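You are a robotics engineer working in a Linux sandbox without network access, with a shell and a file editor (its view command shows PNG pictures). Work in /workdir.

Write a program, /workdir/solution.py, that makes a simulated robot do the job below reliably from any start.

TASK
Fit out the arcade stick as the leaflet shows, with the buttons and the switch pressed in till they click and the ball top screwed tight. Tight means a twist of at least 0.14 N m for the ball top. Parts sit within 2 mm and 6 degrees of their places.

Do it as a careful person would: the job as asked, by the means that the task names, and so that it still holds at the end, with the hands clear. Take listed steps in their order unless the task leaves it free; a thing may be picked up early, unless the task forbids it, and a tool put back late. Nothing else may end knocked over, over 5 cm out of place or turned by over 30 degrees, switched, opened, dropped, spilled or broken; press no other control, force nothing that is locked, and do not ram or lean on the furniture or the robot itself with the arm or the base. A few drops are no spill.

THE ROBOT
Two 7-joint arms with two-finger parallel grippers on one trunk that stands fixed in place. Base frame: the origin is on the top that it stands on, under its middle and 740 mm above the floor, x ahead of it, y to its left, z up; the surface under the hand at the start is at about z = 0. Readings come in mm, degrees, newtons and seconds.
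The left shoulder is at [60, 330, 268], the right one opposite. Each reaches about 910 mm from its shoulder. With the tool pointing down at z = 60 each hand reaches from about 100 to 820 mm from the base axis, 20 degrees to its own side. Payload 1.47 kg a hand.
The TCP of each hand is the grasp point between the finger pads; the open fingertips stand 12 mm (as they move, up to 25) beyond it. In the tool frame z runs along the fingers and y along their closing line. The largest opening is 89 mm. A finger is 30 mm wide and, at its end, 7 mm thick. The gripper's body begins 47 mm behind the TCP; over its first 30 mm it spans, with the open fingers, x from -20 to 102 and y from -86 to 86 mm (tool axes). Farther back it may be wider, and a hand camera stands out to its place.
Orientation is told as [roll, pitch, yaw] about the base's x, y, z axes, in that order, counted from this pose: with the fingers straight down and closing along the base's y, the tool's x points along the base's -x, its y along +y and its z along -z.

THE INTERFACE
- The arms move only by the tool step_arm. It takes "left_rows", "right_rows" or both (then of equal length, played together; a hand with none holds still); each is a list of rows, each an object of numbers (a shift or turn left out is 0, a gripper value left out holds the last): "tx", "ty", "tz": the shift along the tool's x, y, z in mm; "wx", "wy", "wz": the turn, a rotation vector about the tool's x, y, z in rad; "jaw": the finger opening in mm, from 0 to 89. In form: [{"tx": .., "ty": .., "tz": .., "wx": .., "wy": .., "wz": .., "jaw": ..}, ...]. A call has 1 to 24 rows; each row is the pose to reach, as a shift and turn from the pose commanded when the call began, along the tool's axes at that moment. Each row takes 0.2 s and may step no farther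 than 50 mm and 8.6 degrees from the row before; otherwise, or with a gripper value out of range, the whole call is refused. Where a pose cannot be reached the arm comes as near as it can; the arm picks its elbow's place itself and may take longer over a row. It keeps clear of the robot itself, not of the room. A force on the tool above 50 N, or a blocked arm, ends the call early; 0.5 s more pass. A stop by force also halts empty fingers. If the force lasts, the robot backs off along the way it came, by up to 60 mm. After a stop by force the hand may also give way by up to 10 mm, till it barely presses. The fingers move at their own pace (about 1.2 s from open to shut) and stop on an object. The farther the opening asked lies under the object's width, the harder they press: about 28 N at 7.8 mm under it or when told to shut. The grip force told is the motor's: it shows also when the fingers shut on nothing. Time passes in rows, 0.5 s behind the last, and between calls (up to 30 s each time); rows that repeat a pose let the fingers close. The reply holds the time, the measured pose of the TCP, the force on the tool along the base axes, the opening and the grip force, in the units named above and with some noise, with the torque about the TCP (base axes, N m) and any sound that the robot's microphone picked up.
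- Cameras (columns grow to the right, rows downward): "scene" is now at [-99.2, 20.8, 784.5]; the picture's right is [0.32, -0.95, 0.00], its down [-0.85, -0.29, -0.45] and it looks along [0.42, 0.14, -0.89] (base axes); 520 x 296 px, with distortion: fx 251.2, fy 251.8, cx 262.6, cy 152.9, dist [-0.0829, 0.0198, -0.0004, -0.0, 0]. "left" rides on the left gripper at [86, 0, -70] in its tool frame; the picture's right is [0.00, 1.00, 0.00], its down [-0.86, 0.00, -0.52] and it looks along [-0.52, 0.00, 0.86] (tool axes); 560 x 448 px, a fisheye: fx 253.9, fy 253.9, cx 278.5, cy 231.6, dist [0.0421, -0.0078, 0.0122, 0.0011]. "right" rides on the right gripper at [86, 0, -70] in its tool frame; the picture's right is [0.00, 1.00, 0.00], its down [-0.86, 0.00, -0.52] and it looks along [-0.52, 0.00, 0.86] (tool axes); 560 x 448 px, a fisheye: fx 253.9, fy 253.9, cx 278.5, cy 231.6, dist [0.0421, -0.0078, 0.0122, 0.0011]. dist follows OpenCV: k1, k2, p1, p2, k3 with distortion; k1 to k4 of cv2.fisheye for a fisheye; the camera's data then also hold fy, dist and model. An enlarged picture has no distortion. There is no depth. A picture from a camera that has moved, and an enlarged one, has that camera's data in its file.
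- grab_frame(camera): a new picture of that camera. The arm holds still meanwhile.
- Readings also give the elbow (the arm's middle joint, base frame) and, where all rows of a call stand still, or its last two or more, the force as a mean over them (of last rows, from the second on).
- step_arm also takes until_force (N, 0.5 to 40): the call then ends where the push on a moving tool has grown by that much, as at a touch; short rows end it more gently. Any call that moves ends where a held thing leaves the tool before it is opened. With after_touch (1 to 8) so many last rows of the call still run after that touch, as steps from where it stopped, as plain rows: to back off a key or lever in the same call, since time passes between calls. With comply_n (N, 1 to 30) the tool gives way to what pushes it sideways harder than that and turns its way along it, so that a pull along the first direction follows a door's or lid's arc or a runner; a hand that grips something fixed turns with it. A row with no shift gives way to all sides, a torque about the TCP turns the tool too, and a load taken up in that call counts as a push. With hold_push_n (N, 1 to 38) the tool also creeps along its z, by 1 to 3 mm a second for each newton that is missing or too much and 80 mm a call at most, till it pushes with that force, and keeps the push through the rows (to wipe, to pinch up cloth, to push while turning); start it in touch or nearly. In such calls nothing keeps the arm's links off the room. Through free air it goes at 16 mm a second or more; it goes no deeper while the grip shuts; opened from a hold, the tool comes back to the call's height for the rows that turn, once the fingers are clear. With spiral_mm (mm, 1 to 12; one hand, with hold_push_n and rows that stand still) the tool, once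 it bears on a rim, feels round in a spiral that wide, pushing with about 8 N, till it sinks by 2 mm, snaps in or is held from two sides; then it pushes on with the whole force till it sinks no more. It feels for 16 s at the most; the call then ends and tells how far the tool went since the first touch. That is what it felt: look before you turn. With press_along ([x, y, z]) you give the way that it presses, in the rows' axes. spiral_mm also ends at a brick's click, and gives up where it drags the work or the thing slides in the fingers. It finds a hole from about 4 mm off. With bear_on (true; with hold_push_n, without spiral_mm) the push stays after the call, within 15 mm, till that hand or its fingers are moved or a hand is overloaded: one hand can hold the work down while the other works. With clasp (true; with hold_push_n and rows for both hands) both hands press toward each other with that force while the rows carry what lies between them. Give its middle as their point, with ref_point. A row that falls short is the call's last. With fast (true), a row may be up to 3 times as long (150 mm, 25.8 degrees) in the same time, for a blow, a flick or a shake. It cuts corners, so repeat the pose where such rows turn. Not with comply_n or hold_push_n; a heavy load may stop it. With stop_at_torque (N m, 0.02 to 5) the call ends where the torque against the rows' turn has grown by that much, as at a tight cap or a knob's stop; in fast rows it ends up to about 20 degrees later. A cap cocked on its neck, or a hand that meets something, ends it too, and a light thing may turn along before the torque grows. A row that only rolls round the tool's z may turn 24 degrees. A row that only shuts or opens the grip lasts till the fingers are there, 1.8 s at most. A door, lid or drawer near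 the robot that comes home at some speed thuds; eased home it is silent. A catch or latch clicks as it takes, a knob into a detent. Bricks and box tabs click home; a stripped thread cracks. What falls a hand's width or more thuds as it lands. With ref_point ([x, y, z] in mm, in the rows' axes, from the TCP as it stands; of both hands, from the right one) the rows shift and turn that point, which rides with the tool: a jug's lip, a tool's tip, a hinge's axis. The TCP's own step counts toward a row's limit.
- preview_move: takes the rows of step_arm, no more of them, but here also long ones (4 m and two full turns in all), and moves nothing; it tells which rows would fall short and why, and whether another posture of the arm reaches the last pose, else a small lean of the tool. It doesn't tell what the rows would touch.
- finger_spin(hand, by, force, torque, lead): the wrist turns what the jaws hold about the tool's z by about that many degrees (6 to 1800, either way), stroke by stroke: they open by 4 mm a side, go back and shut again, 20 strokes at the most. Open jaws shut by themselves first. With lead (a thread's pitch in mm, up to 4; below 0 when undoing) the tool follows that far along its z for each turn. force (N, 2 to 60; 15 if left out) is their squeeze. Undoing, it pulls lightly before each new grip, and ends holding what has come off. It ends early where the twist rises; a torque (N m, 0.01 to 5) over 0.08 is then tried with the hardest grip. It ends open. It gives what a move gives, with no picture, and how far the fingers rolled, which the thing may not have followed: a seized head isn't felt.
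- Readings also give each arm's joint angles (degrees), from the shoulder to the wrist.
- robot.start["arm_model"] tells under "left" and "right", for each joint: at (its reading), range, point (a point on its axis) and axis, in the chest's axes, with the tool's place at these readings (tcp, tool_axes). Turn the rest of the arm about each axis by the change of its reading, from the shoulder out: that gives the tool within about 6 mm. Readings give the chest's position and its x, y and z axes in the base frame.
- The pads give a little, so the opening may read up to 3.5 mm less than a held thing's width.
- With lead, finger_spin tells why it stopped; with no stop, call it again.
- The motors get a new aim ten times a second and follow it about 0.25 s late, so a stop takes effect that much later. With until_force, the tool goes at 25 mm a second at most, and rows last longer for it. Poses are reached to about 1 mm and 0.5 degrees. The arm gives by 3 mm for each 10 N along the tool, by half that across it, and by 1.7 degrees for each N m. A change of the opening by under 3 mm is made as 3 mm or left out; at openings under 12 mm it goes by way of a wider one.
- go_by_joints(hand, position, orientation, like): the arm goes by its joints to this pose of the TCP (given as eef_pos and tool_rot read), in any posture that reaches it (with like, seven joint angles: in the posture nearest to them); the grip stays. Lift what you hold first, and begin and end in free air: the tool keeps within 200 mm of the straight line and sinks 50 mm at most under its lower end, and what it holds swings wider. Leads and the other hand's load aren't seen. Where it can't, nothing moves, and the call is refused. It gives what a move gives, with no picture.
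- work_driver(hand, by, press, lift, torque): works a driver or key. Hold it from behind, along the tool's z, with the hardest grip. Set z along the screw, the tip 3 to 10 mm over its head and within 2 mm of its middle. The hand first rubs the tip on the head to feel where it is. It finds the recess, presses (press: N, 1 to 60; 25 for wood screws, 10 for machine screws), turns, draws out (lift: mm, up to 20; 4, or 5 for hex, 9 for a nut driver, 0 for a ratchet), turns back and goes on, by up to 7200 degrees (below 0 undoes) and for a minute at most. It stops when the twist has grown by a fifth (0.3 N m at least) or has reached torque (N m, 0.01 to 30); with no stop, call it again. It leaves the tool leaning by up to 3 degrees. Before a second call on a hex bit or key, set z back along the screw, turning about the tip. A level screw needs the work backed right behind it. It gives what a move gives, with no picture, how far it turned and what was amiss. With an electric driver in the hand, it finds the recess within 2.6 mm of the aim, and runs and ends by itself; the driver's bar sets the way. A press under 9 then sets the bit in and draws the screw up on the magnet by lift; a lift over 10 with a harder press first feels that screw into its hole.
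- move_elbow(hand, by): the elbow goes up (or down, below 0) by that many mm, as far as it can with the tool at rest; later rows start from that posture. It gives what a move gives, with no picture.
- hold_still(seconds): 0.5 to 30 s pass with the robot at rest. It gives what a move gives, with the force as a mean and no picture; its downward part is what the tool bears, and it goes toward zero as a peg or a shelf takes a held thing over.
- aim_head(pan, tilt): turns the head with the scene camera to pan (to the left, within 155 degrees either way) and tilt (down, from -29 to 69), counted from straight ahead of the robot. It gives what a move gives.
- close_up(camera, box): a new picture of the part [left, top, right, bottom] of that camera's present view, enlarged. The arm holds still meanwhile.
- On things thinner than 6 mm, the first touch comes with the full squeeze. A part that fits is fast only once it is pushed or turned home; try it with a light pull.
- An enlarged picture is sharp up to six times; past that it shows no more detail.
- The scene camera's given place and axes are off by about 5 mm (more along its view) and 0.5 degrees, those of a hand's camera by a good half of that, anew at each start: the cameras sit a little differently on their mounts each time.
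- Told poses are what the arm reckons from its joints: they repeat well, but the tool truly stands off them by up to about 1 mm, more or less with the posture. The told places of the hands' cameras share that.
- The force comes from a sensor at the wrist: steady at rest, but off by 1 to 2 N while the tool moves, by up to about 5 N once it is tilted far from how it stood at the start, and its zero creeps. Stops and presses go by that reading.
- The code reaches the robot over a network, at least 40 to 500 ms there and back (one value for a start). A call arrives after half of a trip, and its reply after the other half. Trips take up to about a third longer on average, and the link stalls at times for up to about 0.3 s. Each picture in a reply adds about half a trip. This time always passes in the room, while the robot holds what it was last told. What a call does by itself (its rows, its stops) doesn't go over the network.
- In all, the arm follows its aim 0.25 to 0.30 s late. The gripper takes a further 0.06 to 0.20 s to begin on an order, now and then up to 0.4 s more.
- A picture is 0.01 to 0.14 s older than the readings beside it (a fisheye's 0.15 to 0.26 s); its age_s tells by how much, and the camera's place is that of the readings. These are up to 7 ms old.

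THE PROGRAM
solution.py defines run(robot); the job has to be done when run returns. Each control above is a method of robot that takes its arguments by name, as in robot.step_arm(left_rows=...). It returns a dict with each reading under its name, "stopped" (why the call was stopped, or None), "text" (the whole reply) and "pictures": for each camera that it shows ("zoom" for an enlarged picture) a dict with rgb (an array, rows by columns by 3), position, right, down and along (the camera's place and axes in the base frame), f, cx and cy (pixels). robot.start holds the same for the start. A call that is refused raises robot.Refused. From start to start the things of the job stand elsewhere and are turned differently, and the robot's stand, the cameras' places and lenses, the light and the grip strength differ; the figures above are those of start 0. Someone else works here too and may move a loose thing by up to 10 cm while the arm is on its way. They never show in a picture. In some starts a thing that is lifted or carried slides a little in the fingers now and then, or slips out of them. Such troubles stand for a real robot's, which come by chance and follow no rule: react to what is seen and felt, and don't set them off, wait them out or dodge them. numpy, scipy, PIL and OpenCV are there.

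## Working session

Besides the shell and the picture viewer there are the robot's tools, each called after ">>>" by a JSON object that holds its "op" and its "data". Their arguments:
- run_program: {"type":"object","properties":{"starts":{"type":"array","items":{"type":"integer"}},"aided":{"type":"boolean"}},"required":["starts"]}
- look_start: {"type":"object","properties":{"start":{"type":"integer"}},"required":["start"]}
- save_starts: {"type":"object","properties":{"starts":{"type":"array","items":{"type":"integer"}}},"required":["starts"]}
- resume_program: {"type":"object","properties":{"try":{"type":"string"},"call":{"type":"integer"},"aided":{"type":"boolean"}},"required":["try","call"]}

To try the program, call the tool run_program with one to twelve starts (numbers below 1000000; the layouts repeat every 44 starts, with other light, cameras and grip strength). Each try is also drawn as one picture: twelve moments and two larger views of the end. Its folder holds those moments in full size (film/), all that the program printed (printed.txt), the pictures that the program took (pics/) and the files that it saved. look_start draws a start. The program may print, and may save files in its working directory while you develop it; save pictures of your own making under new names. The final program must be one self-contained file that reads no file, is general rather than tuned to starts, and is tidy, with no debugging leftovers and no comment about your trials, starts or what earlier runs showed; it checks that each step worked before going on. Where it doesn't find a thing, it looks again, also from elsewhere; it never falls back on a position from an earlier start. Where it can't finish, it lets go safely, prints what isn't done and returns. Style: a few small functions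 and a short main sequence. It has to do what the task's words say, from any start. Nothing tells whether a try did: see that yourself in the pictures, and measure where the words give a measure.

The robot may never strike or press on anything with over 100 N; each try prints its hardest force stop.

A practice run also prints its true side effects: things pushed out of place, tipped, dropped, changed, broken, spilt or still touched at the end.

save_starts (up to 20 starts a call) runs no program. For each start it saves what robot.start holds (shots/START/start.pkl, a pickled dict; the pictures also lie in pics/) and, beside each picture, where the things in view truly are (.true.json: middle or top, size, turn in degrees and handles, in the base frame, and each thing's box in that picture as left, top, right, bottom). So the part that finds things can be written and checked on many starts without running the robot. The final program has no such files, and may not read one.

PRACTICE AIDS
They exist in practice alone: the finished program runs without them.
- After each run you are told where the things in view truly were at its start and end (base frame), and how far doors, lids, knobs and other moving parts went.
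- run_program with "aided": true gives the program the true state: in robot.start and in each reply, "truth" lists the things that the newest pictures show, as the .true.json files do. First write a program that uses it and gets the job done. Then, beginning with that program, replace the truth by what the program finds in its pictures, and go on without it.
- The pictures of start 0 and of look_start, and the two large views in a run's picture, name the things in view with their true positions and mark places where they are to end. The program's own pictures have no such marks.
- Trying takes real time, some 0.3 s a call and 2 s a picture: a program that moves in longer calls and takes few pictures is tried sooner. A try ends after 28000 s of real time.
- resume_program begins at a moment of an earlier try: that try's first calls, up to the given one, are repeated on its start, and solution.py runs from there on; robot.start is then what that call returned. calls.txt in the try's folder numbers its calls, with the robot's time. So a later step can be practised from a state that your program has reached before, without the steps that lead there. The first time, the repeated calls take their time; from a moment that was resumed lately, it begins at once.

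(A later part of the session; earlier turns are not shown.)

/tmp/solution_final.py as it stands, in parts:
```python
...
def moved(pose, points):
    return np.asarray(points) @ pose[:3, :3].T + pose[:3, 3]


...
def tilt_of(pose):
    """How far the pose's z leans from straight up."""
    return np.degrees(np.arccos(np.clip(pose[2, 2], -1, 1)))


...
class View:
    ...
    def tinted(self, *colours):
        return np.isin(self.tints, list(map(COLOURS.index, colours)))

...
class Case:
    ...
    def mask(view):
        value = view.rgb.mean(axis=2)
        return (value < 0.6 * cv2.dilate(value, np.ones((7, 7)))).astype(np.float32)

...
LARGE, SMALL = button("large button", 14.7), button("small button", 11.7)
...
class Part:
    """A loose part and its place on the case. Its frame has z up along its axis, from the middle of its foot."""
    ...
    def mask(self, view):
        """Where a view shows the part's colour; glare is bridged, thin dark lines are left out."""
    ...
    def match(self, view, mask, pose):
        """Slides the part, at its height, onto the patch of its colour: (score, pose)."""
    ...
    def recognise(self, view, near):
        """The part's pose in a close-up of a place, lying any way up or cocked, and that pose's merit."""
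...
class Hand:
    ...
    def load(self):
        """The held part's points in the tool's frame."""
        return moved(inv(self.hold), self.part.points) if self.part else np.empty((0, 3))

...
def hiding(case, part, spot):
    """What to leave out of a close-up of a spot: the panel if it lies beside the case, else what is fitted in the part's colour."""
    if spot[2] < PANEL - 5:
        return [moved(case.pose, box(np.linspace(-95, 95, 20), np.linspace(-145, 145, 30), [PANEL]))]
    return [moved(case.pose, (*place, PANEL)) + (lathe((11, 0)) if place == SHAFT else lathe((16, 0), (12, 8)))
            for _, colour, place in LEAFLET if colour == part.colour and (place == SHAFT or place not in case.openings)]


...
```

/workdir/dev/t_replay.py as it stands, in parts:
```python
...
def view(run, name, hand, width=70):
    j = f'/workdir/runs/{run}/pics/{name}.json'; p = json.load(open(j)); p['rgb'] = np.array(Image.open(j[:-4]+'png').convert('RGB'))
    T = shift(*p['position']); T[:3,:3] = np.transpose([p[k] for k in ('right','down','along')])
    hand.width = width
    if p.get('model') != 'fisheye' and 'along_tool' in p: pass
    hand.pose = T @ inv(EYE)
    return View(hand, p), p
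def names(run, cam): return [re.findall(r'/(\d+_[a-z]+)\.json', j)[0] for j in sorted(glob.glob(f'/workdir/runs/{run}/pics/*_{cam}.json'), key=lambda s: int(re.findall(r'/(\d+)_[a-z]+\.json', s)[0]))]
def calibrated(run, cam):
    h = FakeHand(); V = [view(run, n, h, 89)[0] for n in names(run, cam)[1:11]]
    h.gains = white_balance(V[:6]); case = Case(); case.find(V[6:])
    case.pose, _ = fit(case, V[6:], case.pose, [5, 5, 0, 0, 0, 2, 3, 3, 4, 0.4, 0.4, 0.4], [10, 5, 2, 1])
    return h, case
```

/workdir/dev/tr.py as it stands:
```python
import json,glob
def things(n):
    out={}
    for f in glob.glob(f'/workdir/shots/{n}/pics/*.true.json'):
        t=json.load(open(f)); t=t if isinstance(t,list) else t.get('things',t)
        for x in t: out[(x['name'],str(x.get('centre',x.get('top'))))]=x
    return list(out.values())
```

View /tmp/m.png

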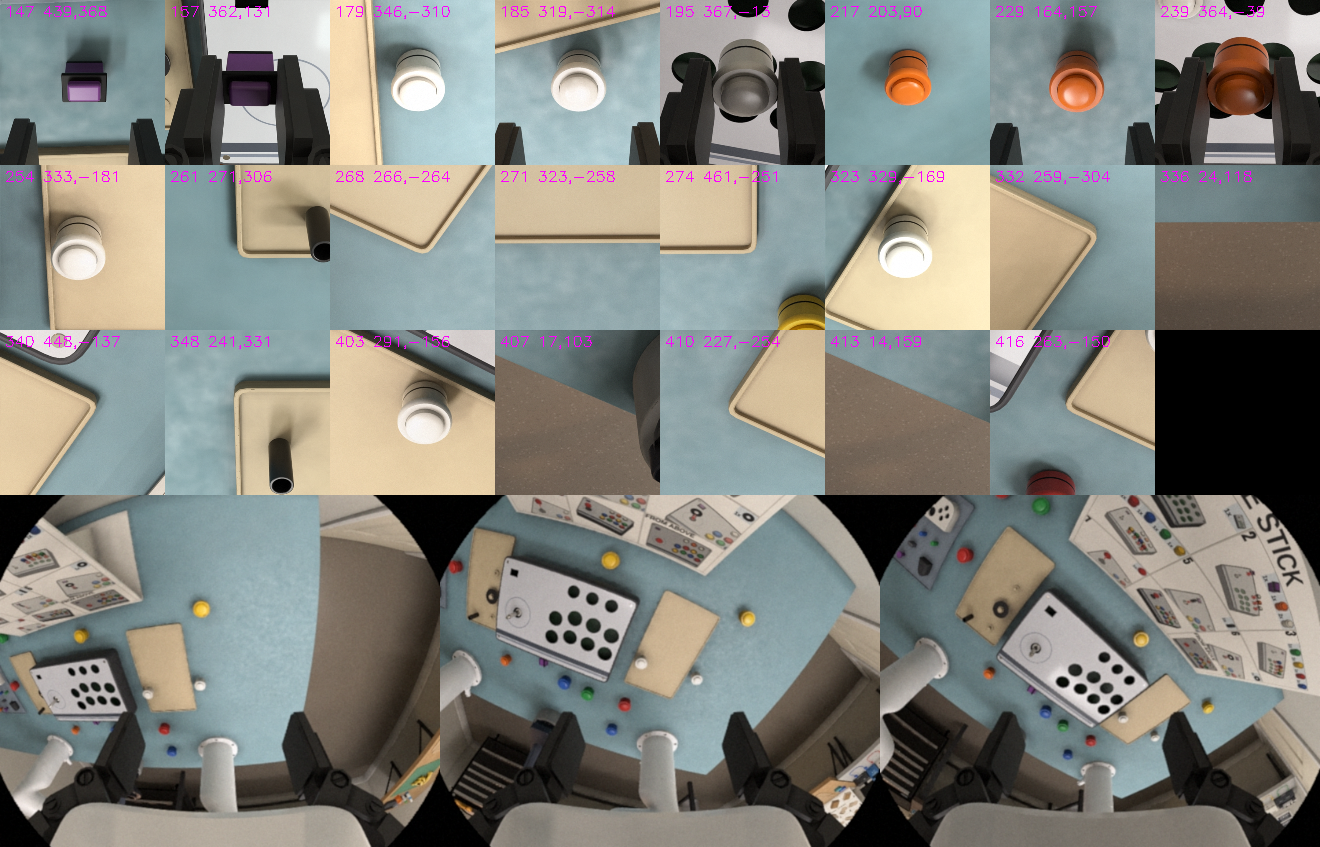

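```bash
cd /workdir; cat dev/src/17_parts.py; cat dev/src/50_find.py
```

```text
# ---------------------------------------------------------------- the parts

# A shape is a stack of convex pieces, of which the trim is not of the part's colour. patch: its radius seen
# from above; waist: the height at which it is gripped; lying: the tilts at which it rests, besides upright.
Shape = namedtuple("Shape", "name pieces trim patch waist lying")


def button(name, r):
    pieces = [lathe((r - 1.8, 0), (r, 1.8), (r, 6.8)), lathe((r, 6.8), (r, 7.8)), lathe((r, 7.8), (r, 19)),
              lathe((r + 1.8, 19), (r + 1.8, 21.2), (r + 1.2, 22)),
              lathe((r - 2.5, 22), (r - 2.5, 25.5), (r - 3.1, 26), (r / 3, 27))]
    return Shape(name, pieces, [1], r, 20.5, [85, 180])


def slab(*sections):
    """The corners of the oblongs (half depth, half width, height) of a square piece."""
    return np.vstack([box((-x, x), (-y, y), [z]) for x, y, z in sections])


LARGE, SMALL = button("large button", 14.7), button("small button", 11.7)
SWITCH = Shape("switch", [slab((6.4, 9.4, 0), (6.4, 9.4, 2.4)), slab((6.4, 9.4, 2.4), (6.4, 9.4, 13.8)),
                          slab((6.4, 9.4, 13.8), (6.4, 9.4, 15.4)), slab((8, 11, 15.4), (8, 11, 17.8)),
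                          slab((4.5, 8, 17.8), (4.5, 8, 21), (3.8, 7.4, 22))], [0, 2, 3], 8, 16.6, [84, 180])
SLEEVE = Shape("sleeve", [lathe((6.25, 0), (6.25, 31))], [], 6, 24, [90])
WASHER = Shape("washer", [lathe((18.95, 0), (18.95, 2))], [], 17, 1, [])
BALL = Shape("ball", [lathe(*[(17.45 * np.sin(a), 16.6 + 17.45 * np.cos(a)) for a in np.linspace(0, 2.83, 22)])],
             [], 15, 16.6, range(15, 181, 15))
TABLE_SPREAD = (3, 3, 1.5, 3.5, 3.5, 8)
SLIPS = [(0, 1, 2, 0, 0, 0), (0, 1, 2, 0, 6, 0), (2, 1, 2, 0, 6, 0)]


class Part:
    """A loose part and its place on the case. Its frame has z up along its axis, from the middle of its foot."""

    def __init__(self, shape, colour, place):
        self.shape, self.colour, self.place = shape, colour, place
        self.points = np.vstack(shape.pieces)
        self.middle = np.array([0, 0, shape.waist if shape is BALL else self.points[:, 2].max() / 2])
        self.yaws = range(0, 360, 90 if shape is SWITCH else 15)
        self.last_seen, self.bad_grips, self.offered_by = None, [], None

    def __str__(self):
        return f"the {self.colour} {self.shape.name}"

    def mask(self, view):
        """Where a view shows the part's colour; glare is bridged, thin dark lines are left out."""
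        mask = view.tinted(self.colour, *["purple"] * (self.colour in ("blue", "red")))
        if self.colour == "white":
            _, green, blue = np.moveaxis(view.rgb * view.hand.gains + 8, -1, 0)
            mask = (mask | view.tinted("tray") & (blue / green > 0.7 + 0.14 * view.light)) & (view.light > 0.2)
        if self.colour == "black":
            glare = self.shape is WASHER and (view.tinted("grey") * view.in_sight).mean() < 0.3
            mask = view.light < np.where(view.tinted("grey", "white"), 2 if glare else 0.5, 0.33)
        if self.shape is not SWITCH:
            mask = grown(grown(opened(mask, 2), 20), -20)
        if self.shape.trim:
            value = view.rgb.max(axis=2)
            mask &= value > 0.8 * cv2.morphologyEx(value, cv2.MORPH_CLOSE, disc(12))
        return blur(mask, 1)

    def paint(self, view, pose):
        """A picture of the pieces' numbers (-1 for none), and their outlines as points and as pixels."""
        image, hulls = np.full(view.rgb.shape[:2], -1, np.int16), {}
        level = moved(inv(pose), view.pose[:3, 3])[2]
        gaps = [max(piece[:, 2].min() - level, level - piece[:, 2].max()) for piece in self.shape.pieces]
        for number in np.argsort(gaps)[::-1]:
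            pixels = np.clip(view.pixels(moved(pose, self.shape.pieces[number])), -1e4, 1e4)
            order = cv2.convexHull(np.float32(pixels), returnPoints=False).ravel()
            cv2.fillConvexPoly(image, np.int32(pixels[order] * 16), int(number), shift=4)
            hulls[number] = self.shape.pieces[number][[*order, order[0]]], pixels[[*order, order[0]]]
        return image, hulls

    def coloured(self, numbers):
        return (numbers >= 0) & ~np.isin(numbers, self.shape.trim)

    def outline(self, view, pose):
        """Points along the border of the part's colour, and their outward directions in the picture."""
        image, hulls = self.paint(view, pose)
        found = []
        for number, (corners, pixels) in hulls.items():
            sides = np.diff(pixels, axis=0)
            lengths = norm(sides, axis=1) + 1e-9
            index = np.interp(np.arange(0, lengths.sum(), 5), np.r_[0, np.cumsum(lengths)], np.arange(len(pixels)))
            side = index.astype(int)
            points = corners[side] + np.diff(corners, axis=0)[side] * (index - side)[:, None]
            normals = (sides[:, ::-1] * (1, -1) / lengths[:, None])[side]
            pixels = view.pixels(moved(pose, points))
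            inner, outer = cv2.remap(image, np.float32([pixels - 1.5 * normals, pixels + 2 * normals]), None, cv2.INTER_NEAREST)
            border = (inner == number) & (self.coloured(inner) != self.coloured(outer)) & view.shows(pixels)
            found.append(np.c_[points, normals * (-1 if number in self.shape.trim else 1)][border])
        return np.hsplit(np.vstack(found), [3])

    def match(self, view, mask, pose):
        """Slides the part, at its height, onto the patch of its colour: (score, pose)."""
        inner, patch = (cv2.resize(np.float32(image), None, fx=0.25, fy=0.25, interpolation=cv2.INTER_AREA)
                        for image in (self.coloured(self.paint(view, pose)[0]), mask * view.in_sight))
        kernel = 1.6 * inner - 0.6 * cv2.dilate(inner, disc(30 if self.shape is SWITCH else 8))
        scores = cv2.matchTemplate(np.pad(patch, 45), kernel / (inner.sum() + 1), cv2.TM_CCORR)
        _, score, _, best = cv2.minMaxLoc(scores)
        centre, *aside = view.pixels(moved(pose, self.middle) + [(0, 0, 0), (1, 0, 0), (0, 1, 0)])
        return score, shift(*np.linalg.solve(np.transpose(aside - centre), 4 * np.subtract(best, 45))) @ pose

    def refine(self, views, pose, spread=TABLE_SPREAD, axes=None):
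        spread = np.multiply(spread, [1, 1, 1, *[self.shape is not BALL] * 3])
        fitted, share = fit(self, views, pose, spread, [2, 1.5, 1, 0.6], axes)
        unseen_roll = 0 if self.shape is SWITCH else spin_of(inv(pose) @ fitted)[2]
        return fitted @ turn(z=-unseen_roll), share

    def merit(self, pose, share):
        """A fit's share, less something for an unlikely way to rest."""
        odd = min(abs(tilt_of(pose) - tilt) for tilt in [0, *self.shape.lying])
        return share - min(odd, 15) / 100 - 0.03 * (tilt_of(pose) > 135 and self.shape is not BALL)

    def guesses(self, view, near, tilts):
        """The poses at these tilts that best match the colour in a close-up of a place, as (score, pose)."""
        mask, square, guesses = self.mask(view), self.shape is SWITCH, []
        for tilt in tilts:
            yaws = range(0, 360 if tilt % 180 else 180 if square else 1, 15)
            for yaw, roll in itertools.product(yaws, (0, 90) if square and tilt % 180 else (0,)):
                way = turn(z=yaw) @ turn(y=tilt) @ turn(z=roll)
                foot = (*moved(way, self.middle)[:2], moved(way, self.points)[:, 2].min())
                guesses.append(self.match(view, mask, shift(*near - foot) @ way))
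        guesses = guesses[:1] + sorted(guesses[1:-1], key=lambda guess: -guess[0])[:6] + guesses[1:][-1:]
        return [guess for guess in guesses if guess[0] > 0.3]

    def recognise(self, view, near):
        """The part's pose in a close-up of a place, lying any way up or cocked, and that pose's merit."""
        fits = [(None, 0, 0)]
        resting, cocked = [0, *self.shape.lying], [25, 50, 125, 150]
        for tilts in {"ball": [[0]], "washer": [[0]], "sleeve": [resting]}.get(self.shape.name, [resting, cocked]):
            for score, guess in self.guesses(view, near, tilts):
                pose, share = self.refine([view], guess)
                fits.append((pose, self.merit(pose, share), score))
            pose, merit, _ = max(fits, key=lambda entry: entry[1] + entry[2] / 2)
            if merit > 0.78:
                break
        return pose, merit

    def confirm(self, first, second, pose):
        """Betters the pose seen in a first view with a second one."""
        def at_crossing(other):
            middles = np.array([moved(pose, self.middle), moved(other, self.middle)])
            rays = middles - [first.pose[:3, 3], second.pose[:3, 3]]
            across = np.array([1.003 * np.eye(3) - np.outer(ray, ray) / (ray @ ray) for ray in rays])
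            return shift(*np.linalg.solve(across.sum(axis=0), np.einsum("nij,nj->i", across, middles)) - middles[1]) @ other

        slid = self.match(second, self.mask(second), pose)[1]
        again, share = max((self.refine([second], guess) for guess in (pose, slid, at_crossing(slid))), key=lambda result: result[1])
        if share < 0.5 or again[:3, 2] @ pose[:3, 2] < 0.97:
            raise Trouble("it is not as it first seemed")
        both, joint_share = self.refine([first, second], at_crossing(again))
        return both if joint_share > 0.7 * share else again

    def squared(self, pose):
        """The pose without a lean that is too slight to be sure of; a round part's with its y level."""
        if tilt_of(pose) < 5:
            way = turn(z=np.degrees(np.arctan2(pose[1, 0], pose[0, 0])))
        else:
            way = shift(*-pose[:3, 3]) @ pose if self.shape is SWITCH else standing((0, 0, 0), pose[:3, 2])
        return shift(*moved(pose, self.middle)) @ way @ shift(*-self.middle)

    def with_bore(self, view, pose):
        """A ball's pose, turned as the dark bore in a view tells; the very same pose if it shows no bore."""
        if self.shape is not BALL:
            return pose
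        centre = moved(pose, self.middle)
        toward = standing((0, 0, 0), view.pose[:3, 3] - centre)
        x, y = np.mgrid[-1.5:1.5:0.02, -1.5:1.5:0.02]
        angle = np.hypot(x, y)
        directions = moved(toward, np.dstack([x * np.sinc(angle / np.pi), y * np.sinc(angle / np.pi), np.cos(angle)]))
        pixels = view.pixels(centre + 17.1 * directions).astype(np.float32)
        red, shown = sample(view.rgb[..., 0], pixels), (angle < 1.3) & (sample(view.in_sight, pixels) > 0.5)
        darkness = 1 - red / (cv2.morphologyEx(red, cv2.MORPH_CLOSE, disc(36)) + 1)
        _, numbers, stats, _ = cv2.connectedComponentsWithStats(np.uint8(opened((darkness > 0.3) & shown, 8)))
        if len(stats) < 2 or stats[1:, 4].max() < 120:
            return pose
        bore = directions[numbers == 1 + stats[1:, 4].argmax()].mean(axis=0)
        return standing(centre, -bore) @ shift(*-self.middle)


# ---------------------------------------------------------------- looking for things

SURVEY = [(-45, 400), (-5, 430), (25, 400), (45, 560), (55, 380), (80, 300)]


def calibrate(hand, case):
    """Finds how the hand's camera truly sits, from pictures of the panel all round."""
    out = moved(case.pose, (-20, -50, 0))[:2] - hand.shoulder[:2]
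    above = hand.outward(-hand.side * np.degrees(np.arctan2(out[1], out[0])), np.clip(norm(out), 300, 600), 340)
    hand.go(above)
    views = []
    for yaw in (-135, -45, 45, 135):
        hand.go(shift(z=-150) @ above @ turn(z=yaw))
        views.append(hand.look())
    hand.go(above)
    case.find(views)
    case.pose, _ = fit(case, views, case.pose, [5, 5, 0, 0, 0, 2, 3, 3, 4, 0.4, 0.4, 0.4], [10, 5, 2, 1])


def survey(job):
    """Looks the whole table over with both hands, and draws up its plan."""
    views = []
    for hand in job.hands:
        job.park(job.other(hand))
        if job.bench:
            job.bring(hand, hand.outward(*SURVEY[0], 340))
        for bearing, radius in SURVEY:
            hand.go(hand.outward(bearing, radius, 340))
            views.append(hand.look())
        if hand.gains is None:
            hand.gains = white_balance(views[-len(SURVEY):])
            job.case.find(views)
            calibrate(hand, job.case)
    if job.bench:
        job.case.find(views)
    job.bench = Bench(views, job.case, job.hands)


def alike(rays, ray):
    """A cost for looking along a ray from much the same side as before."""
    return sum(100 * max(0, old[:2] @ ray[:2] / norm(old[:2]) / norm(ray[:2])) ** 2 for old in rays)


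def viewpoints(job, point):
    """Poses from which a hand sees a point aslant and from a new side, as (cost, hand, pose)."""
    seen_from = [ray for spot, ray in job.looks if norm(spot - point) < 25]
    for yaw, back, height in itertools.product(range(0, 360, 30), (20, 70, 120), (FREE_AIR, 230, 320)):
        pose = shift(*point[:2]) @ turn(z=yaw) @ shift(-back, 0, max(height, point[2] + 130)) @ DOWN
        cost = crowding(job.bench, moved(pose, gripper(OPEN))) + blindness(job.bench, pose, point)
        cost += height / 2 + abs(back - 70) / 2 + alike(seen_from, moved(pose, CAMERA) - point)
        for hand in job.hands:
            yield cost + hand.strain(pose), hand, pose


def hiding(case, part, spot):
    """What to leave out of a close-up of a spot: the panel if it lies beside the case, else what is fitted in the part's colour."""
    if spot[2] < PANEL - 5:
        return [moved(case.pose, box(np.linspace(-95, 95, 20), np.linspace(-145, 145, 30), [PANEL]))]
    return [moved(case.pose, (*place, PANEL)) + (lathe((11, 0)) if place == SHAFT else lathe((16, 0), (12, 8)))
            for _, colour, place in LEAFLET if colour == part.colour and (place == SHAFT or place not in case.openings)]


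def inspect(job, part, spot, least_merit):
    """A close-up of a spot and the part's pose in it, from more sides where in doubt; None if it is not there."""
    rivals = [Part(shape, colour, None) for shape, colour, _ in LEAFLET if colour == part.colour and shape is not part.shape]
    for count in range(3):
        hand, _ = job.first_reached(viewpoints(job, spot))
        hand.jaw(OPEN)
        view = hand.look(spot + (0, 0, 12), 40, hiding(job.case, part, spot))
        job.looks.append((spot, view.pose[:3, 3] - spot))
        pose, merit = part.recognise(view, spot + (0, 0, 10 * (part.shape is WASHER)))
        if merit < 0.4 or rivals and rivals[0].recognise(view, spot)[1] > max(merit, 0.7):
            return None
        if merit > least_merit - 0.04 * count:
            return view, pose
        spot = np.r_[moved(pose, part.middle)[:2], spot[2]]
    return None


def find(job, part):
    """Looks where the part was last seen or else at the likely spots, then over the whole table anew."""
    for again, least_merit in enumerate((0.75, 0.72, 0.65)):
        if again:
            survey(job)
        spots = job.bench.spots(part.colour, part.shape.patch)[:5] if part.last_seen is None else [part.last_seen]
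        if again and part.shape is SWITCH:
            spots += job.bench.spots("black", part.shape.patch)[:5]  # upside down, it shows little else
        for spot in spots:
            try:
                found = inspect(job, part, spot, least_merit)
            except NoWay:
                continue
            if found:
                part.last_seen = np.r_[moved(found[1], part.middle)[:2], spot[2]]
                job.bench.forget(part.last_seen, part.shape.patch)
                return found
        part.last_seen = None
    raise Lost("it is nowhere to be seen")
```

```bash
cd /workdir; cat dev/t_replay.py; cat dev/t_eval.py; cat dev/t_set.py; ls runs/042_start37/pics | tail -40; cat runs/042_start37/printed.txt | tail -30
```

```text
# rebuilds hands, mounts and views from an undebugged try's pictures
import sys, json, glob, re, numpy as np, cv2
sys.path.insert(0, '/workdir'); from solution import *
from PIL import Image
np.set_printoptions(precision=2, suppress=True, linewidth=160)
EYE = shift(*CAMERA); EYE[:3,:3] = np.transpose([[0,1,0],[-0.8564,0,-0.5164],[-0.5164,0,0.8564]])
class FakeHand:
    def __init__(s): s.mount, s.gains, s.width = np.eye(4), None, 70
    def __getitem__(s, k): return s.width
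def view(run, name, hand, width=70):
    j = f'/workdir/runs/{run}/pics/{name}.json'; p = json.load(open(j)); p['rgb'] = np.array(Image.open(j[:-4]+'png').convert('RGB'))
    T = shift(*p['position']); T[:3,:3] = np.transpose([p[k] for k in ('right','down','along')])
    hand.width = width
    if p.get('model') != 'fisheye' and 'along_tool' in p: pass
    hand.pose = T @ inv(EYE)
    return View(hand, p), p
def names(run, cam): return [re.findall(r'/(\d+_[a-z]+)\.json', j)[0] for j in sorted(glob.glob(f'/workdir/runs/{run}/pics/*_{cam}.json'), key=lambda s: int(re.findall(r'/(\d+)_[a-z]+\.json', s)[0]))]
def calibrated(run, cam):
    h = FakeHand(); V = [view(run, n, h, 89)[0] for n in names(run, cam)[1:11]]
    h.gains = white_balance(V[:6]); case = Case(); case.find(V[6:])
    case.pose, _ = fit(case, V[6:], case.pose, [5, 5, 0, 0, 0, 2, 3, 3, 4, 0.4, 0.4, 0.4], [10, 5, 2, 1])
    return h, case
# t_eval.py shapes(comma) [runpattern]: recognition regression
import os; os.environ['OMP_NUM_THREADS']='1'; os.environ['OPENBLAS_NUM_THREADS']='1'
exec(open('/workdir/dev/t_rec.py').read().split("if __name__")[0])
cv2.setNumThreads(1)
import re
from multiprocessing import Pool
NAMES={x.name:x for x in (LARGE,SMALL,SWITCH,SLEEVE,WASHER,BALL)}
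exec(os.environ.get('X',''))
class H0:
    def __getitem__(s,k): return s.w
def view(i):
    h=H0(); h.pose,h.w,h.mount,h.gains,h.eye,h.name=i['tool'],i['w'],i['mount'],i['gains'],i['eye'],i['hand']
    c=Case(); c.pose=i['case']; t=i['truth']; v=View(h,dict(i['pic'],rgb=cv2.imdecode(i['pic']['rgb'],1)))
    if i.get('open') is not None: c.openings={k:c.openings[k] for k in i['open']}
    elif i['shape'] in('sleeve','washer','ball'): c.openings={SHAFT:0}
    p=Part(NAMES[i['shape']],i['colour'],None); v.hiding+=hiding(c,p,near_of(i,v,p)); return v
def errs(p,pose,t):
    if pose is None: return np.inf,np.inf
    tl=tilt_of(pose); d=min(abs(tl-t['tilt']),abs(180-tl-t['tilt']) if p.shape is SLEEVE or p.shape is WASHER else 999)
    return norm(moved(pose,p.middle)-t['centre']),0 if p.shape is BALL else d
def aim(v,z):
    ray=v.pose[:3,:3]@[(v.rgb.shape[1]/2-v.picture['cx'])/v.picture['f'],(v.rgb.shape[0]/2-v.picture['cy'])/v.picture['f'],1]; o=v.pose[:3,3]
    return o+ray*(z-o[2])/ray[2]
def near_of(i,v,p):
    t=i['truth']; c=Case(); c.pose=i['case']; rng=np.random.default_rng(i['n'])
    if t: return np.r_[t['centre'][:2]+rng.normal(0,3,2),55 if t['centre'][2]>45 else 12 if p.shape is WASHER and t['centre'][2]>10 else 2]
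    q=aim(v,14)*(1,1,0)+(0,0,2); r=aim(v,69)*(1,1,0)+(0,0,55); return r if c.covers(r) else q
def one(k):
    i=S[k]; p=Part(NAMES[i['shape']],i['colour'],None); v=view(i); t=i['truth']; out=dict(k=k); t0=time.time()
    if i['w']<60: return None
    pose,m=p.recognise(v,near_of(i,v,p)); out.update(merit=m,pose=pose,time=time.time()-t0)
    if t:
        out['err']=errs(p,pose,t); j=S[k+1] if k+1<len(S) else None
        if j and j['run']==i['run'] and j['w']<60 and j['truth'] and norm(np.subtract(j['truth']['centre'],t['centre']))<2 and j['shape']==i['shape'] and out['err'][0]<8 and out['err'][1]<15:
            try: q=p.confirm(v,view(j),p.squared(pose)); out['conf']=errs(p,q,t); out['q']=q
            except Trouble: out['conf']=(np.inf,np.inf); out['q']=p.squared(pose)
    return out
S=pickle.load(open('/workdir/dev/set.pkl','rb'))
if __name__=='__main__':
    want=sys.argv[1].split(','); pat=sys.argv[2] if len(sys.argv)>2 else ''
    ks=[k for k,i in enumerate(S) if (i['shape'].split()[0] in want or i['colour']=='white' and 'white' in want) and re.search(pat,i['run'])]
    with Pool(2) as P: R=[r for r in P.map(one,ks,4) if r]
    ims=[]
    for sh in sorted({(S[r['k']]['shape'],S[r['k']]['colour']=='white') for r in R}):
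        A=[r for r in R if (S[r['k']]['shape'],S[r['k']]['colour']=='white')==sh]; pos=[r for r in A if 'err' in r]; neg=[r for r in A if 'err' not in r]; C=[r for r in pos if 'conf' in r]
        q=lambda x,ps=(10,50,90): np.percentile(np.nan_to_num(x,posinf=99),ps).round(2) if len(x) else []
        bad=[r for r in pos if r['merit']<0.66 or r['err'][0]>6 or r['err'][1]>12]; fp=[r for r in neg if r['merit']>0.55]; cb=[r for r in C if r['conf'][0]>2.5 or r['conf'][1]>5]
        print(sh,f'pos {len(pos)} bad {len(bad)} merit',q([r['merit'] for r in pos]),'err',q([r['err'][0] for r in pos],(50,90)),q([r['err'][1] for r in pos],(50,90)),f'| neg {len(neg)}',np.sort([r['merit'] for r in neg])[-4:],f'| conf {len(C)} bad {len(cb)}',q([r['conf'][0] for r in C],(50,90)),q([r['conf'][1] for r in C],(50,90)),'t %.1f'%np.mean([r['time'] for r in A]))
        for r,kind in [(r,'P') for r in bad]+[(r,'N') for r in fp if sh[0] not in('ball','large button')]+[(r,'C') for r in cb]:
            k=r['k']+(kind=='C'); i=S[k]; p=Part(NAMES[i['shape']],i['colour'],None); v=view(i); pose=r['q'] if kind=='C' else r['pose']
            txt=f"{kind}{k} "+('%.1f %.0f'%r['conf'] if kind=='C' else '%.2f'%r['merit']+(' %.1f %.0f'%r['err'] if kind=='P' else ''))
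            ims.append(draw(v,p,shift(z=-999) if pose is None else pose,txt,210,40))
    o=int(os.environ.get('O',0))
    if ims: tile(ims[o:o+32],8,size=190)
# builds /tmp/set.pkl: close-ups of loose parts with truth. items: dict(run,n,view data,part,truth or None,kind)
exec(open('/workdir/dev/lib.py').read())
NAMES={x.name:x for x in (LARGE,SMALL,SWITCH,SLEEVE,WASHER,BALL)}
TR={'large button':'large arcade button','small button':'small arcade button','switch':'rocker switch','sleeve':'shaft sleeve','washer':'dust washer','ball':'ball top'}
def items(pattern):
    for path in sorted(glob.glob(f'/workdir/runs/{pattern}/views.pkl')):
        H,V,s=load(path); prev=None
        for v in V:
            if v.picture.get('model')=='fisheye' or not v.x or v.x['part']=='None' or v.x['hold'] is not None or not v.x['truth']: continue
            col,name=v.x['part'][4:].split(' ',1); v.hand.mount=v.x['mount']; v.hand.gains=v.x['gains']
            if v.pose[2,2]>-0.25 : continue
            best=None
            for t in v.x['truth']:
                if t.get('name')!=TR[name] or 'centre' not in t: continue
                c=np.array(t['centre'],float); u=v.pixels(c); d=norm(u-np.divide(v.rgb.shape[1::-1],2))/v.scale(c)
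                if d<28 and c[2]<85 and (best is None or d<best[0]):
                    if 'button' in name:
                        x,y=u.astype(int); L=v.tints[max(y-40,0):y+40,max(x-40,0):x+40].ravel(); seen=COLOURS[np.bincount(L).argmax()]
                        if (seen in('tray','white','table'))!=(col=='white') or col!='white' and seen!=col: continue
                    best=d,t
            case=v.x['case']; t=best and best[1]
            if t and name in('sleeve','washer','ball') and norm(moved(case,(*SHAFT,0))[:2]-t['centre'][:2])<3: continue
            pic=dict(v.picture,rgb=cv2.imencode('.png',v.picture['rgb'])[1])
            yield dict(run=path.split('/')[-2],n=v.tag[1],hand=v.hand.name,pic=pic,tool=v.tool,w=v.opening,mount=v.x['mount'],gains=v.x['gains'],case=case,shape=name,colour=col,truth=t,eye=v.hand.eye,open=v.x.get('open'))
if __name__=='__main__':
    import os
    S=pickle.load(open('/workdir/dev/set.pkl','rb')) if os.path.exists('/workdir/dev/set.pkl') else []
    for pat in sys.argv[1:]:
        new=list(items(pat+'_start*')); runs={i['run'] for i in new}; S=[i for i in S if i['run'] not in runs]+new
    pickle.dump(S,open('/workdir/dev/set.pkl','wb'))
    from collections import Counter
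    print(sorted(Counter((i['shape'],i['colour']=='white',bool(i['truth']),i['w']>60) for i in S).items())); print(next(i['truth'] for i in S if i['truth'] and i['shape']=='sleeve'))
336_zoom.json
336_zoom.png
340_zoom.json
340_zoom.png
348_zoom.json
348_zoom.png
354_right.json
354_right.png
357_right.json
357_right.png
361_right.json
361_right.png
364_right.json
364_right.png
367_right.json
367_right.png
370_right.json
370_right.png
378_left.json
378_left.png
381_left.json
381_left.png
385_left.json
385_left.png
388_left.json
388_left.png
391_left.json
391_left.png
394_left.json
394_left.png
403_zoom.json
403_zoom.png
407_zoom.json
407_zoom.png
410_zoom.json
410_zoom.png
413_zoom.json
413_zoom.png
416_zoom.json
416_zoom.png
Stopped, as it is nowhere to be seen. Not done: the white small button, the blue large button, the red large button, the yellow large button, the green large button, the yellow large button, the green large button, the blue large button, the red large button, the black sleeve, the black washer, the red ball
```

```bash
cd /workdir; cat dev/src/10_view.py; cat dev/t_rec.py | head -60
```

```text
# ---------------------------------------------------------------- pictures

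# Each colour as (log red / green, log blue / green), once the table's colour is balanced to TABLE_RGB.
TINTS = {"table": (-0.18, 0.02), "tray": (0.15, -0.29), "grey": (0.015, 0), "white": (0.025, -0.07),
         "blue": (-0.38, 0.45), "purple": (0.28, 0.3), "red": (0.8, -0.1), "orange": (0.62, -0.68),
         "yellow": (0.18, -0.85), "green": (-0.55, -0.45)}
COLOURS = [*TINTS, "black"]
TABLE_RGB = np.array([0.83, 1, 1.015])
CAMERA = (86, 0, -70)


def camera_pose(tool, picture):
    """The camera's axes as the picture tells them; its place is reckoned from the tool's, so that the two agree."""
    pose = shift(*moved(tool, CAMERA))
    pose[:3, :3] = np.transpose([picture[key] for key in ("right", "down", "along")])
    return pose


def project(lens, points):
    """Array positions (column, row) of points given in the camera's frame."""
    x, y, z = np.moveaxis(points, -1, 0)
    scale = 1 / np.maximum(z, 1e-3)
    if lens.get("model") == "fisheye":
        radius = np.hypot(x, y) + 1e-9
        angle = np.minimum(np.arctan2(radius, z), 1.5)
        scale = angle * np.polyval([*lens["dist"][::-1], 1], angle ** 2) / radius
    return np.stack([lens["f"] * x * scale + lens["cx"], lens.get("fy", lens["f"]) * y * scale + lens["cy"]], -1) - 0.5


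def sample(image, pixels):
    return cv2.remap(image, pixels.astype(np.float32), None, cv2.INTER_LINEAR)


def blur(image, sigma):
    return cv2.GaussianBlur(image.astype(np.float32), (0, 0), sigma)


def white_balance(views):
    """Gains that give the table its standard colour in these pictures."""
    rgb = np.concatenate([view.rgb.reshape(-1, 3) for view in views])
    rgb = rgb[rgb[:, 1] > 60]
    red, _, blue = ratios = (rgb / rgb[:, 1:2]).T
    return TABLE_RGB / np.median(ratios[:, (red > 0.55) & (red < 0.92) & (abs(blue - 1) < 0.25)], axis=1)


class View:
    """A picture from a hand's camera; the gripper and any further convex pieces hide what is behind them."""

    def __init__(self, hand, picture, hiding=()):
        self.hand, self.picture, self.told = hand, picture, camera_pose(hand.pose, picture)
        self.rgb = blur(picture["rgb"], 0.7)
        body = box(np.linspace(-20, 20, 5), np.linspace(-90, 90, 9), (-45, -70))
        self.hiding = [*(moved(hand.pose, piece) for piece in [body, *fingers(hand["grip_width"])]), *hiding]

    @property
    def pose(self):
        return self.told @ self.hand.mount

    def pixels(self, points):
        return project(self.picture, moved(inv(self.pose), points))

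    def scale(self, point):
        """Pixels to the mm at a point."""
        return self.picture["f"] / norm(point - self.pose[:3, 3], axis=-1)

    @cached_property
    def tints(self):
        """Each pixel's number in COLOURS, however dark it is."""
        red, green, blue = np.moveaxis(np.log(self.rgb * self.hand.gains + 8), -1, 0)
        return np.argmin([(red - green - a) ** 2 + (blue - green - b) ** 2 for a, b in TINTS.values()], axis=0)

    @cached_property
    def labels(self):
        """The same, with black for what is dark and dull."""
        dull = self.rgb.min(axis=2) > 0.6 * self.rgb.max(axis=2) - 10
        return np.where(dull & (self.light < 0.42), COLOURS.index("black"), self.tints)

    @cached_property
    def light(self):
        """Each pixel's brightness, as a share of the picture's lighter parts'."""
        value = self.rgb.max(axis=2)
        return value / np.percentile(value, 75)

    @cached_property
    def tones(self):
        """The picture in which edges are sought: in a close-up, those in the dark count for more."""
        return self.rgb if self.picture.get("model") == "fisheye" else 20 * np.sqrt(self.rgb)

    def tinted(self, *colours):
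        return np.isin(self.tints, list(map(COLOURS.index, colours)))

    @cached_property
    def in_sight(self):
        """1 where the picture shows the room, 0 where it shows what hides it or nothing."""
        sight = np.ones(self.rgb.shape[:2], np.float32)
        for piece in self.hiding:
            pixels = self.pixels(piece[moved(inv(self.pose), piece)[:, 2] > 5])
            if len(pixels):
                cv2.fillConvexPoly(sight, cv2.convexHull(np.clip(pixels, -1e4, 1e4).astype(np.int32)), 0)
        rows, columns = np.indices(sight.shape)
        sight[np.hypot(columns - self.picture["cx"], rows - self.picture["cy"]) > 1.1 * self.picture["f"]] = 0
        return cv2.erode(sight, np.ones((9, 9)), borderValue=0)

    def shows(self, pixels):
        return sample(self.in_sight, np.reshape(pixels, (1, -1, 2)))[0] > 0.5


def trace(view, mask, pixels, normals, reach):
    """Seeks, along each normal, the sharp edge where the mask ends; gives the places and which were found."""
    steps = np.arange(-reach - 2.5, reach + 2.6, 0.25)
    places = pixels[:, None] + steps[:, None] * normals[:, None]
    rgb, inside = sample(view.tones, places), sample(mask, places)
    score = norm(rgb[:, 13:-7] - rgb[:, 7:-13], axis=2) * (1 - 0.5 * (steps[10:-10] / reach) ** 2)
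    gate = (inside[:, :-20] + 0.12) * (1 - 0.75 * inside[:, 20:])
    score *= cv2.dilate(gate, np.ones((1, 9)))
    best = score.argmax(axis=1)
    within = (np.abs(places - np.divide(mask.shape[::-1], 2)) < np.divide(mask.shape[::-1], 2) - 1).all(axis=(1, 2))
    return places[np.arange(len(best)), best + 10], within & (score.max(axis=1) > 2)


def twist(values):
    return shift(*values[:3]) @ turn(*values[3:6])


def fit(thing, views, pose, spread, reaches, axes=None):
    """Moves a thing's pose till its outline lies on the edges in the views.

    spread tells how far each shift and turn (along axes) may be off; six more values free the camera's
    mount too. Gives the pose and the share of the outline that is borne out.
    """
    spread, mount = np.array(spread, float), views[0].hand.mount
    frame = np.eye(4) if axes is None else axes.copy()
    frame[:3, 3] = moved(pose, thing.middle)
    masks, values = [thing.mask(view) for view in views], np.zeros(len(spread))

    def placed(values):
        if len(values) > 6:
            views[0].hand.mount = mount @ twist((values * spread)[6:])
        return frame @ twist(values * spread) @ inv(frame) @ pose

    def misses(values):
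        at = placed(values)
        return np.concatenate([((view.pixels(moved(at, points)) - edge) * normals).sum(axis=1)
                               for view, points, normals, edge in found])

    for reach in reaches:
        found, count = [], 0
        for view, mask in zip(views, masks):
            at, scale = placed(values), view.scale(frame[:3, 3])
            points, normals = thing.outline(view, at)
            if len(points):
                edge, good = trace(view, mask, view.pixels(moved(at, points)), normals, max(reach * scale, 1.5))
                found.append((view, points[good], normals[good] / scale, edge[good]))
                count += len(points)
        if sum(len(points) for _, points, _, _ in found) < 10:
            return placed(values), 0
        for _ in range(4):
            miss = misses(values)
            slopes = np.array([misses(values + nudge) - miss for nudge in 0.01 * np.eye(len(values))]) / 0.01
            weighted = slopes * 6000 / count / (1 + (4 * miss / reach) ** 2)
            values = values - np.linalg.solve(weighted @ slopes.T + np.eye(len(values)), weighted @ miss + values)
    return placed(values), np.sum(np.abs(misses(values)) < reaches[-1] / 2) / count
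exec(open('/workdir/dev/lib.py').read())
def prep(path):
    H,V,s=load(path); c=Case(); c.find([v for v in V if v.tag=='calib'][:1])
    for h in H.values():
        h.gains=white_balance([v for v in V if v.hand is h and v.tag=='survey'])
        c.pose,sh=fit(c,[v for v in V if v.hand is h and v.tag=='calib'],c.pose,[5,5,0,0,0,2,3,3,4,.4,.4,.4],[10,5,2,1])
    return H,V,c
SH={'large':LARGE,'small':SMALL,'rocke':SWITCH,'shaft':SLEEVE,'dust ':WASHER,'ball ':BALL}
def part_of(v):
    sh=SH[v.tag[2][:5]]
    if sh in (LARGE,SMALL) if False else sh is LARGE or sh is SMALL:
        L=v.labels[230:330,230:330].ravel(); col=COLOURS[np.bincount(L).argmax()]
    else: col={'switch':'purple','ball':'red'}.get(sh.name,'black')
    return Part(sh,col,None)
def draw(v,part,pose,txt='',size=260,crop=130):
    im=v.picture['rgb'].copy(); P,N=part.outline(v,pose)
    for u in v.pixels(moved(pose,P)): cv2.circle(im,tuple(np.int32(u*16)),16,(0,255,255),-1,shift=4)
    im=cv2.resize(im[crop:-crop,crop:-crop],(size,size),interpolation=cv2.INTER_AREA); cv2.putText(im,txt,(2,12),0,.45,(255,255,0)); return im
def tilt_of(T): return np.degrees(np.arccos(np.clip(T[2,2],-1,1)))
def oblique(v,P):
    r=v.pose[:3,3]-P; return np.degrees(np.arccos(r[2]/norm(r)))
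if __name__=='__main__':
  ims=[]; rng=np.random.default_rng(0); store=[]; pat=sys.argv[1] if len(sys.argv)>1 else ''
  for n in (4,16,17,10):
    H,V,c=prep(f'runs/017_start{n}/views.pkl'); t=time.time()
    G={}
    for v in V:
        if v.tag[0]=='part' and pat in v.tag[2] and oblique(v,v.tag[3])>14: G.setdefault(v.tag[1],[]).append(v)
    for k,vs in G.items():
        p=part_of(vs[0]); P=vs[0].tag[3]; R=[p.recognise(v,P*[1,1,0]+rng.normal(size=3)*[4,4,0]+[0,0,12 if p.shape is WASHER else 2]) for v in vs]
        if any(r[0] is None for r in R): print(n,p,'NONE',[r[1] for r in R]); continue
        try: J=p.confirm(vs[0],vs[-1],R[0][0])
        except Trouble: print(n,p,'NOT CONFIRMED'); J=R[0][0]
        m=moved(J,p.middle); sh=min(r[1] for r in R)
        if sh<.7 or (max(abs(tilt_of(j)-vs[0].tag[4]) for j in [J]+[r[0] for r in R])>4 and p.shape is not BALL) or pat: 
            print(n,str(p)[4:16],vs[0].tag[4],'J t%.1f'%(tilt_of(J)),(m-P).round(1),*['| %.2f t%.0f %.1f'%(r[1],tilt_of(r[0]),moved(r[0],p.middle)[2]-m[2]) for r in R])
            ims+=[draw(v,p,r[0],f'{n} {r[1]:.2f}') for v,r in zip(vs[:2],R)]
    print(n,len(G),time.time()-t)
  tile(ims[:18],6)
```

```bash
cd /workdir; cat > dev/t_37.py <<'E'
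exec(open('/workdir/dev/t_replay.py').read())
run='042_start37'
H={c:calibrated(run,c) for c in ('right','left')}
for c in H: print(c,H[c][0].gains)
import glob
zs=names(run,'zoom'); print(zs)
calls=open(f'/workdir/runs/{run}/calls.txt').read().split('\n')
ims=[]
for n in zs:
    k=int(n.split('_')[0])
    if k<240: continue
    p=json.load(open(f'/workdir/runs/{run}/pics/{n}.json'))
    print(n,np.round(p['position']),[l for l in calls if re.match(rf'\s*{k}\b',l)])
E
python dev/t_37.py
```

```text
right [0.98 1.   0.99]
left [1.01 1.   1.  ]
['090_zoom', '097_zoom', '116_zoom', '122_zoom', '137_zoom', '141_zoom', '147_zoom', '157_zoom', '179_zoom', '185_zoom', '195_zoom', '217_zoom', '229_zoom', '239_zoom', '254_zoom', '261_zoom', '268_zoom', '271_zoom', '274_zoom', '323_zoom', '332_zoom', '336_zoom', '340_zoom', '348_zoom', '403_zoom', '407_zoom', '410_zoom', '413_zoom', '416_zoom']
254_zoom [ 461. -181.  226.] ['254 409.3 s grab_frame']
261_zoom [400. 307. 226.] ['261 419.9 s go_by_joints']
268_zoom [ 378. -201.  226.] ['268 429.2 s grab_frame']
271_zoom [ 324. -130.  226.] ['271 431.8 s grab_frame']
274_zoom [ 463. -123.  226.] ['274 434.5 s grab_frame']
323_zoom [ 441. -105.  226.] ['323 520.4 s hold_still']
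332_zoom [ 323. -417.  226.] ['332 534.8 s go_by_joints']
336_zoom [153. 118. 226.] ['336 538.5 s go_by_joints']
340_zoom [384. -28. 227.] ['340 542.8 s hold_still']
348_zoom [242. 460. 226.] ['348 550.5 s go_by_joints']
403_zoom [228. -47. 227.] []
407_zoom [128. 167. 227.] []
410_zoom [ 163. -144.  226.] []
413_zoom [126. 223. 226.] []
416_zoom [375. -87. 226.] []
```

```bash
cd /workdir; cat > dev/t_37.py <<'E'
exec(open('/workdir/dev/t_replay.py').read())
exec(open('/workdir/dev/lib.py').read().split('def load')[0]) if 0 else None
run='042_start37'
H={c:calibrated(run,c) for c in ('right','left')}
h,case=H['right']
ims=[]
spot=np.array([308,-178,2.])
for n in ('254_zoom','323_zoom','403_zoom'):
    v,p=view(run,n,h,70)
    part=Part(SMALL,'white',None)
    v.hiding=hiding(case,part,spot)
    m=part.mask(v)
    pose,merit=part.recognise(v,spot)
    print(n,merit,None if pose is None else (moved(pose,part.middle),tilt_of(pose)))
    r,g,b=np.moveaxis(v.rgb*h.gains+8,-1,0)
    print(' tray rgb',np.median(v.rgb[v.tinted('tray')],axis=0), 'centre',v.rgb[v.rgb.shape[0]//2,v.rgb.shape[1]//2], np.percentile(v.rgb.max(axis=2),75))
    bg=np.clip((b/g-0.6)/0.5,0,1)
    row=[p['rgb'],np.dstack([m*255]*3),np.dstack([bg*255]*3),np.dstack([v.tinted('white')*255,v.tinted('tray')*255,v.tinted('grey')*255])]
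    ims.append(np.hstack([cv2.resize(np.uint8(x),(300,300),interpolation=cv2.INTER_AREA) for x in row]))
Image.fromarray(np.vstack(ims)).save('/tmp/m.png')
E
python dev/t_37.py
```

```text
254_zoom 0.2958689522004393 (array([ 313.92, -175.34,   13.73]), np.float64(87.04575784118056))
 tray rgb [224.12 199.54 162.15] centre [178.88 168.72 150.96] 229.92346
323_zoom 0.0561830154145846 (array([ 299.23, -210.83,   15.71]), np.float64(84.8891348747918))
 tray rgb [239.28 220.24 179.15] centre [240.17 236.33 221.09] 249.2924
403_zoom 0.3353618943929373 (array([ 302.61, -169.21,   15.46]), np.float64(175.3903561059604))
 tray rgb [228.02 204.73 166.78] centre [167.42 156.83 144.62] 230.86508
```

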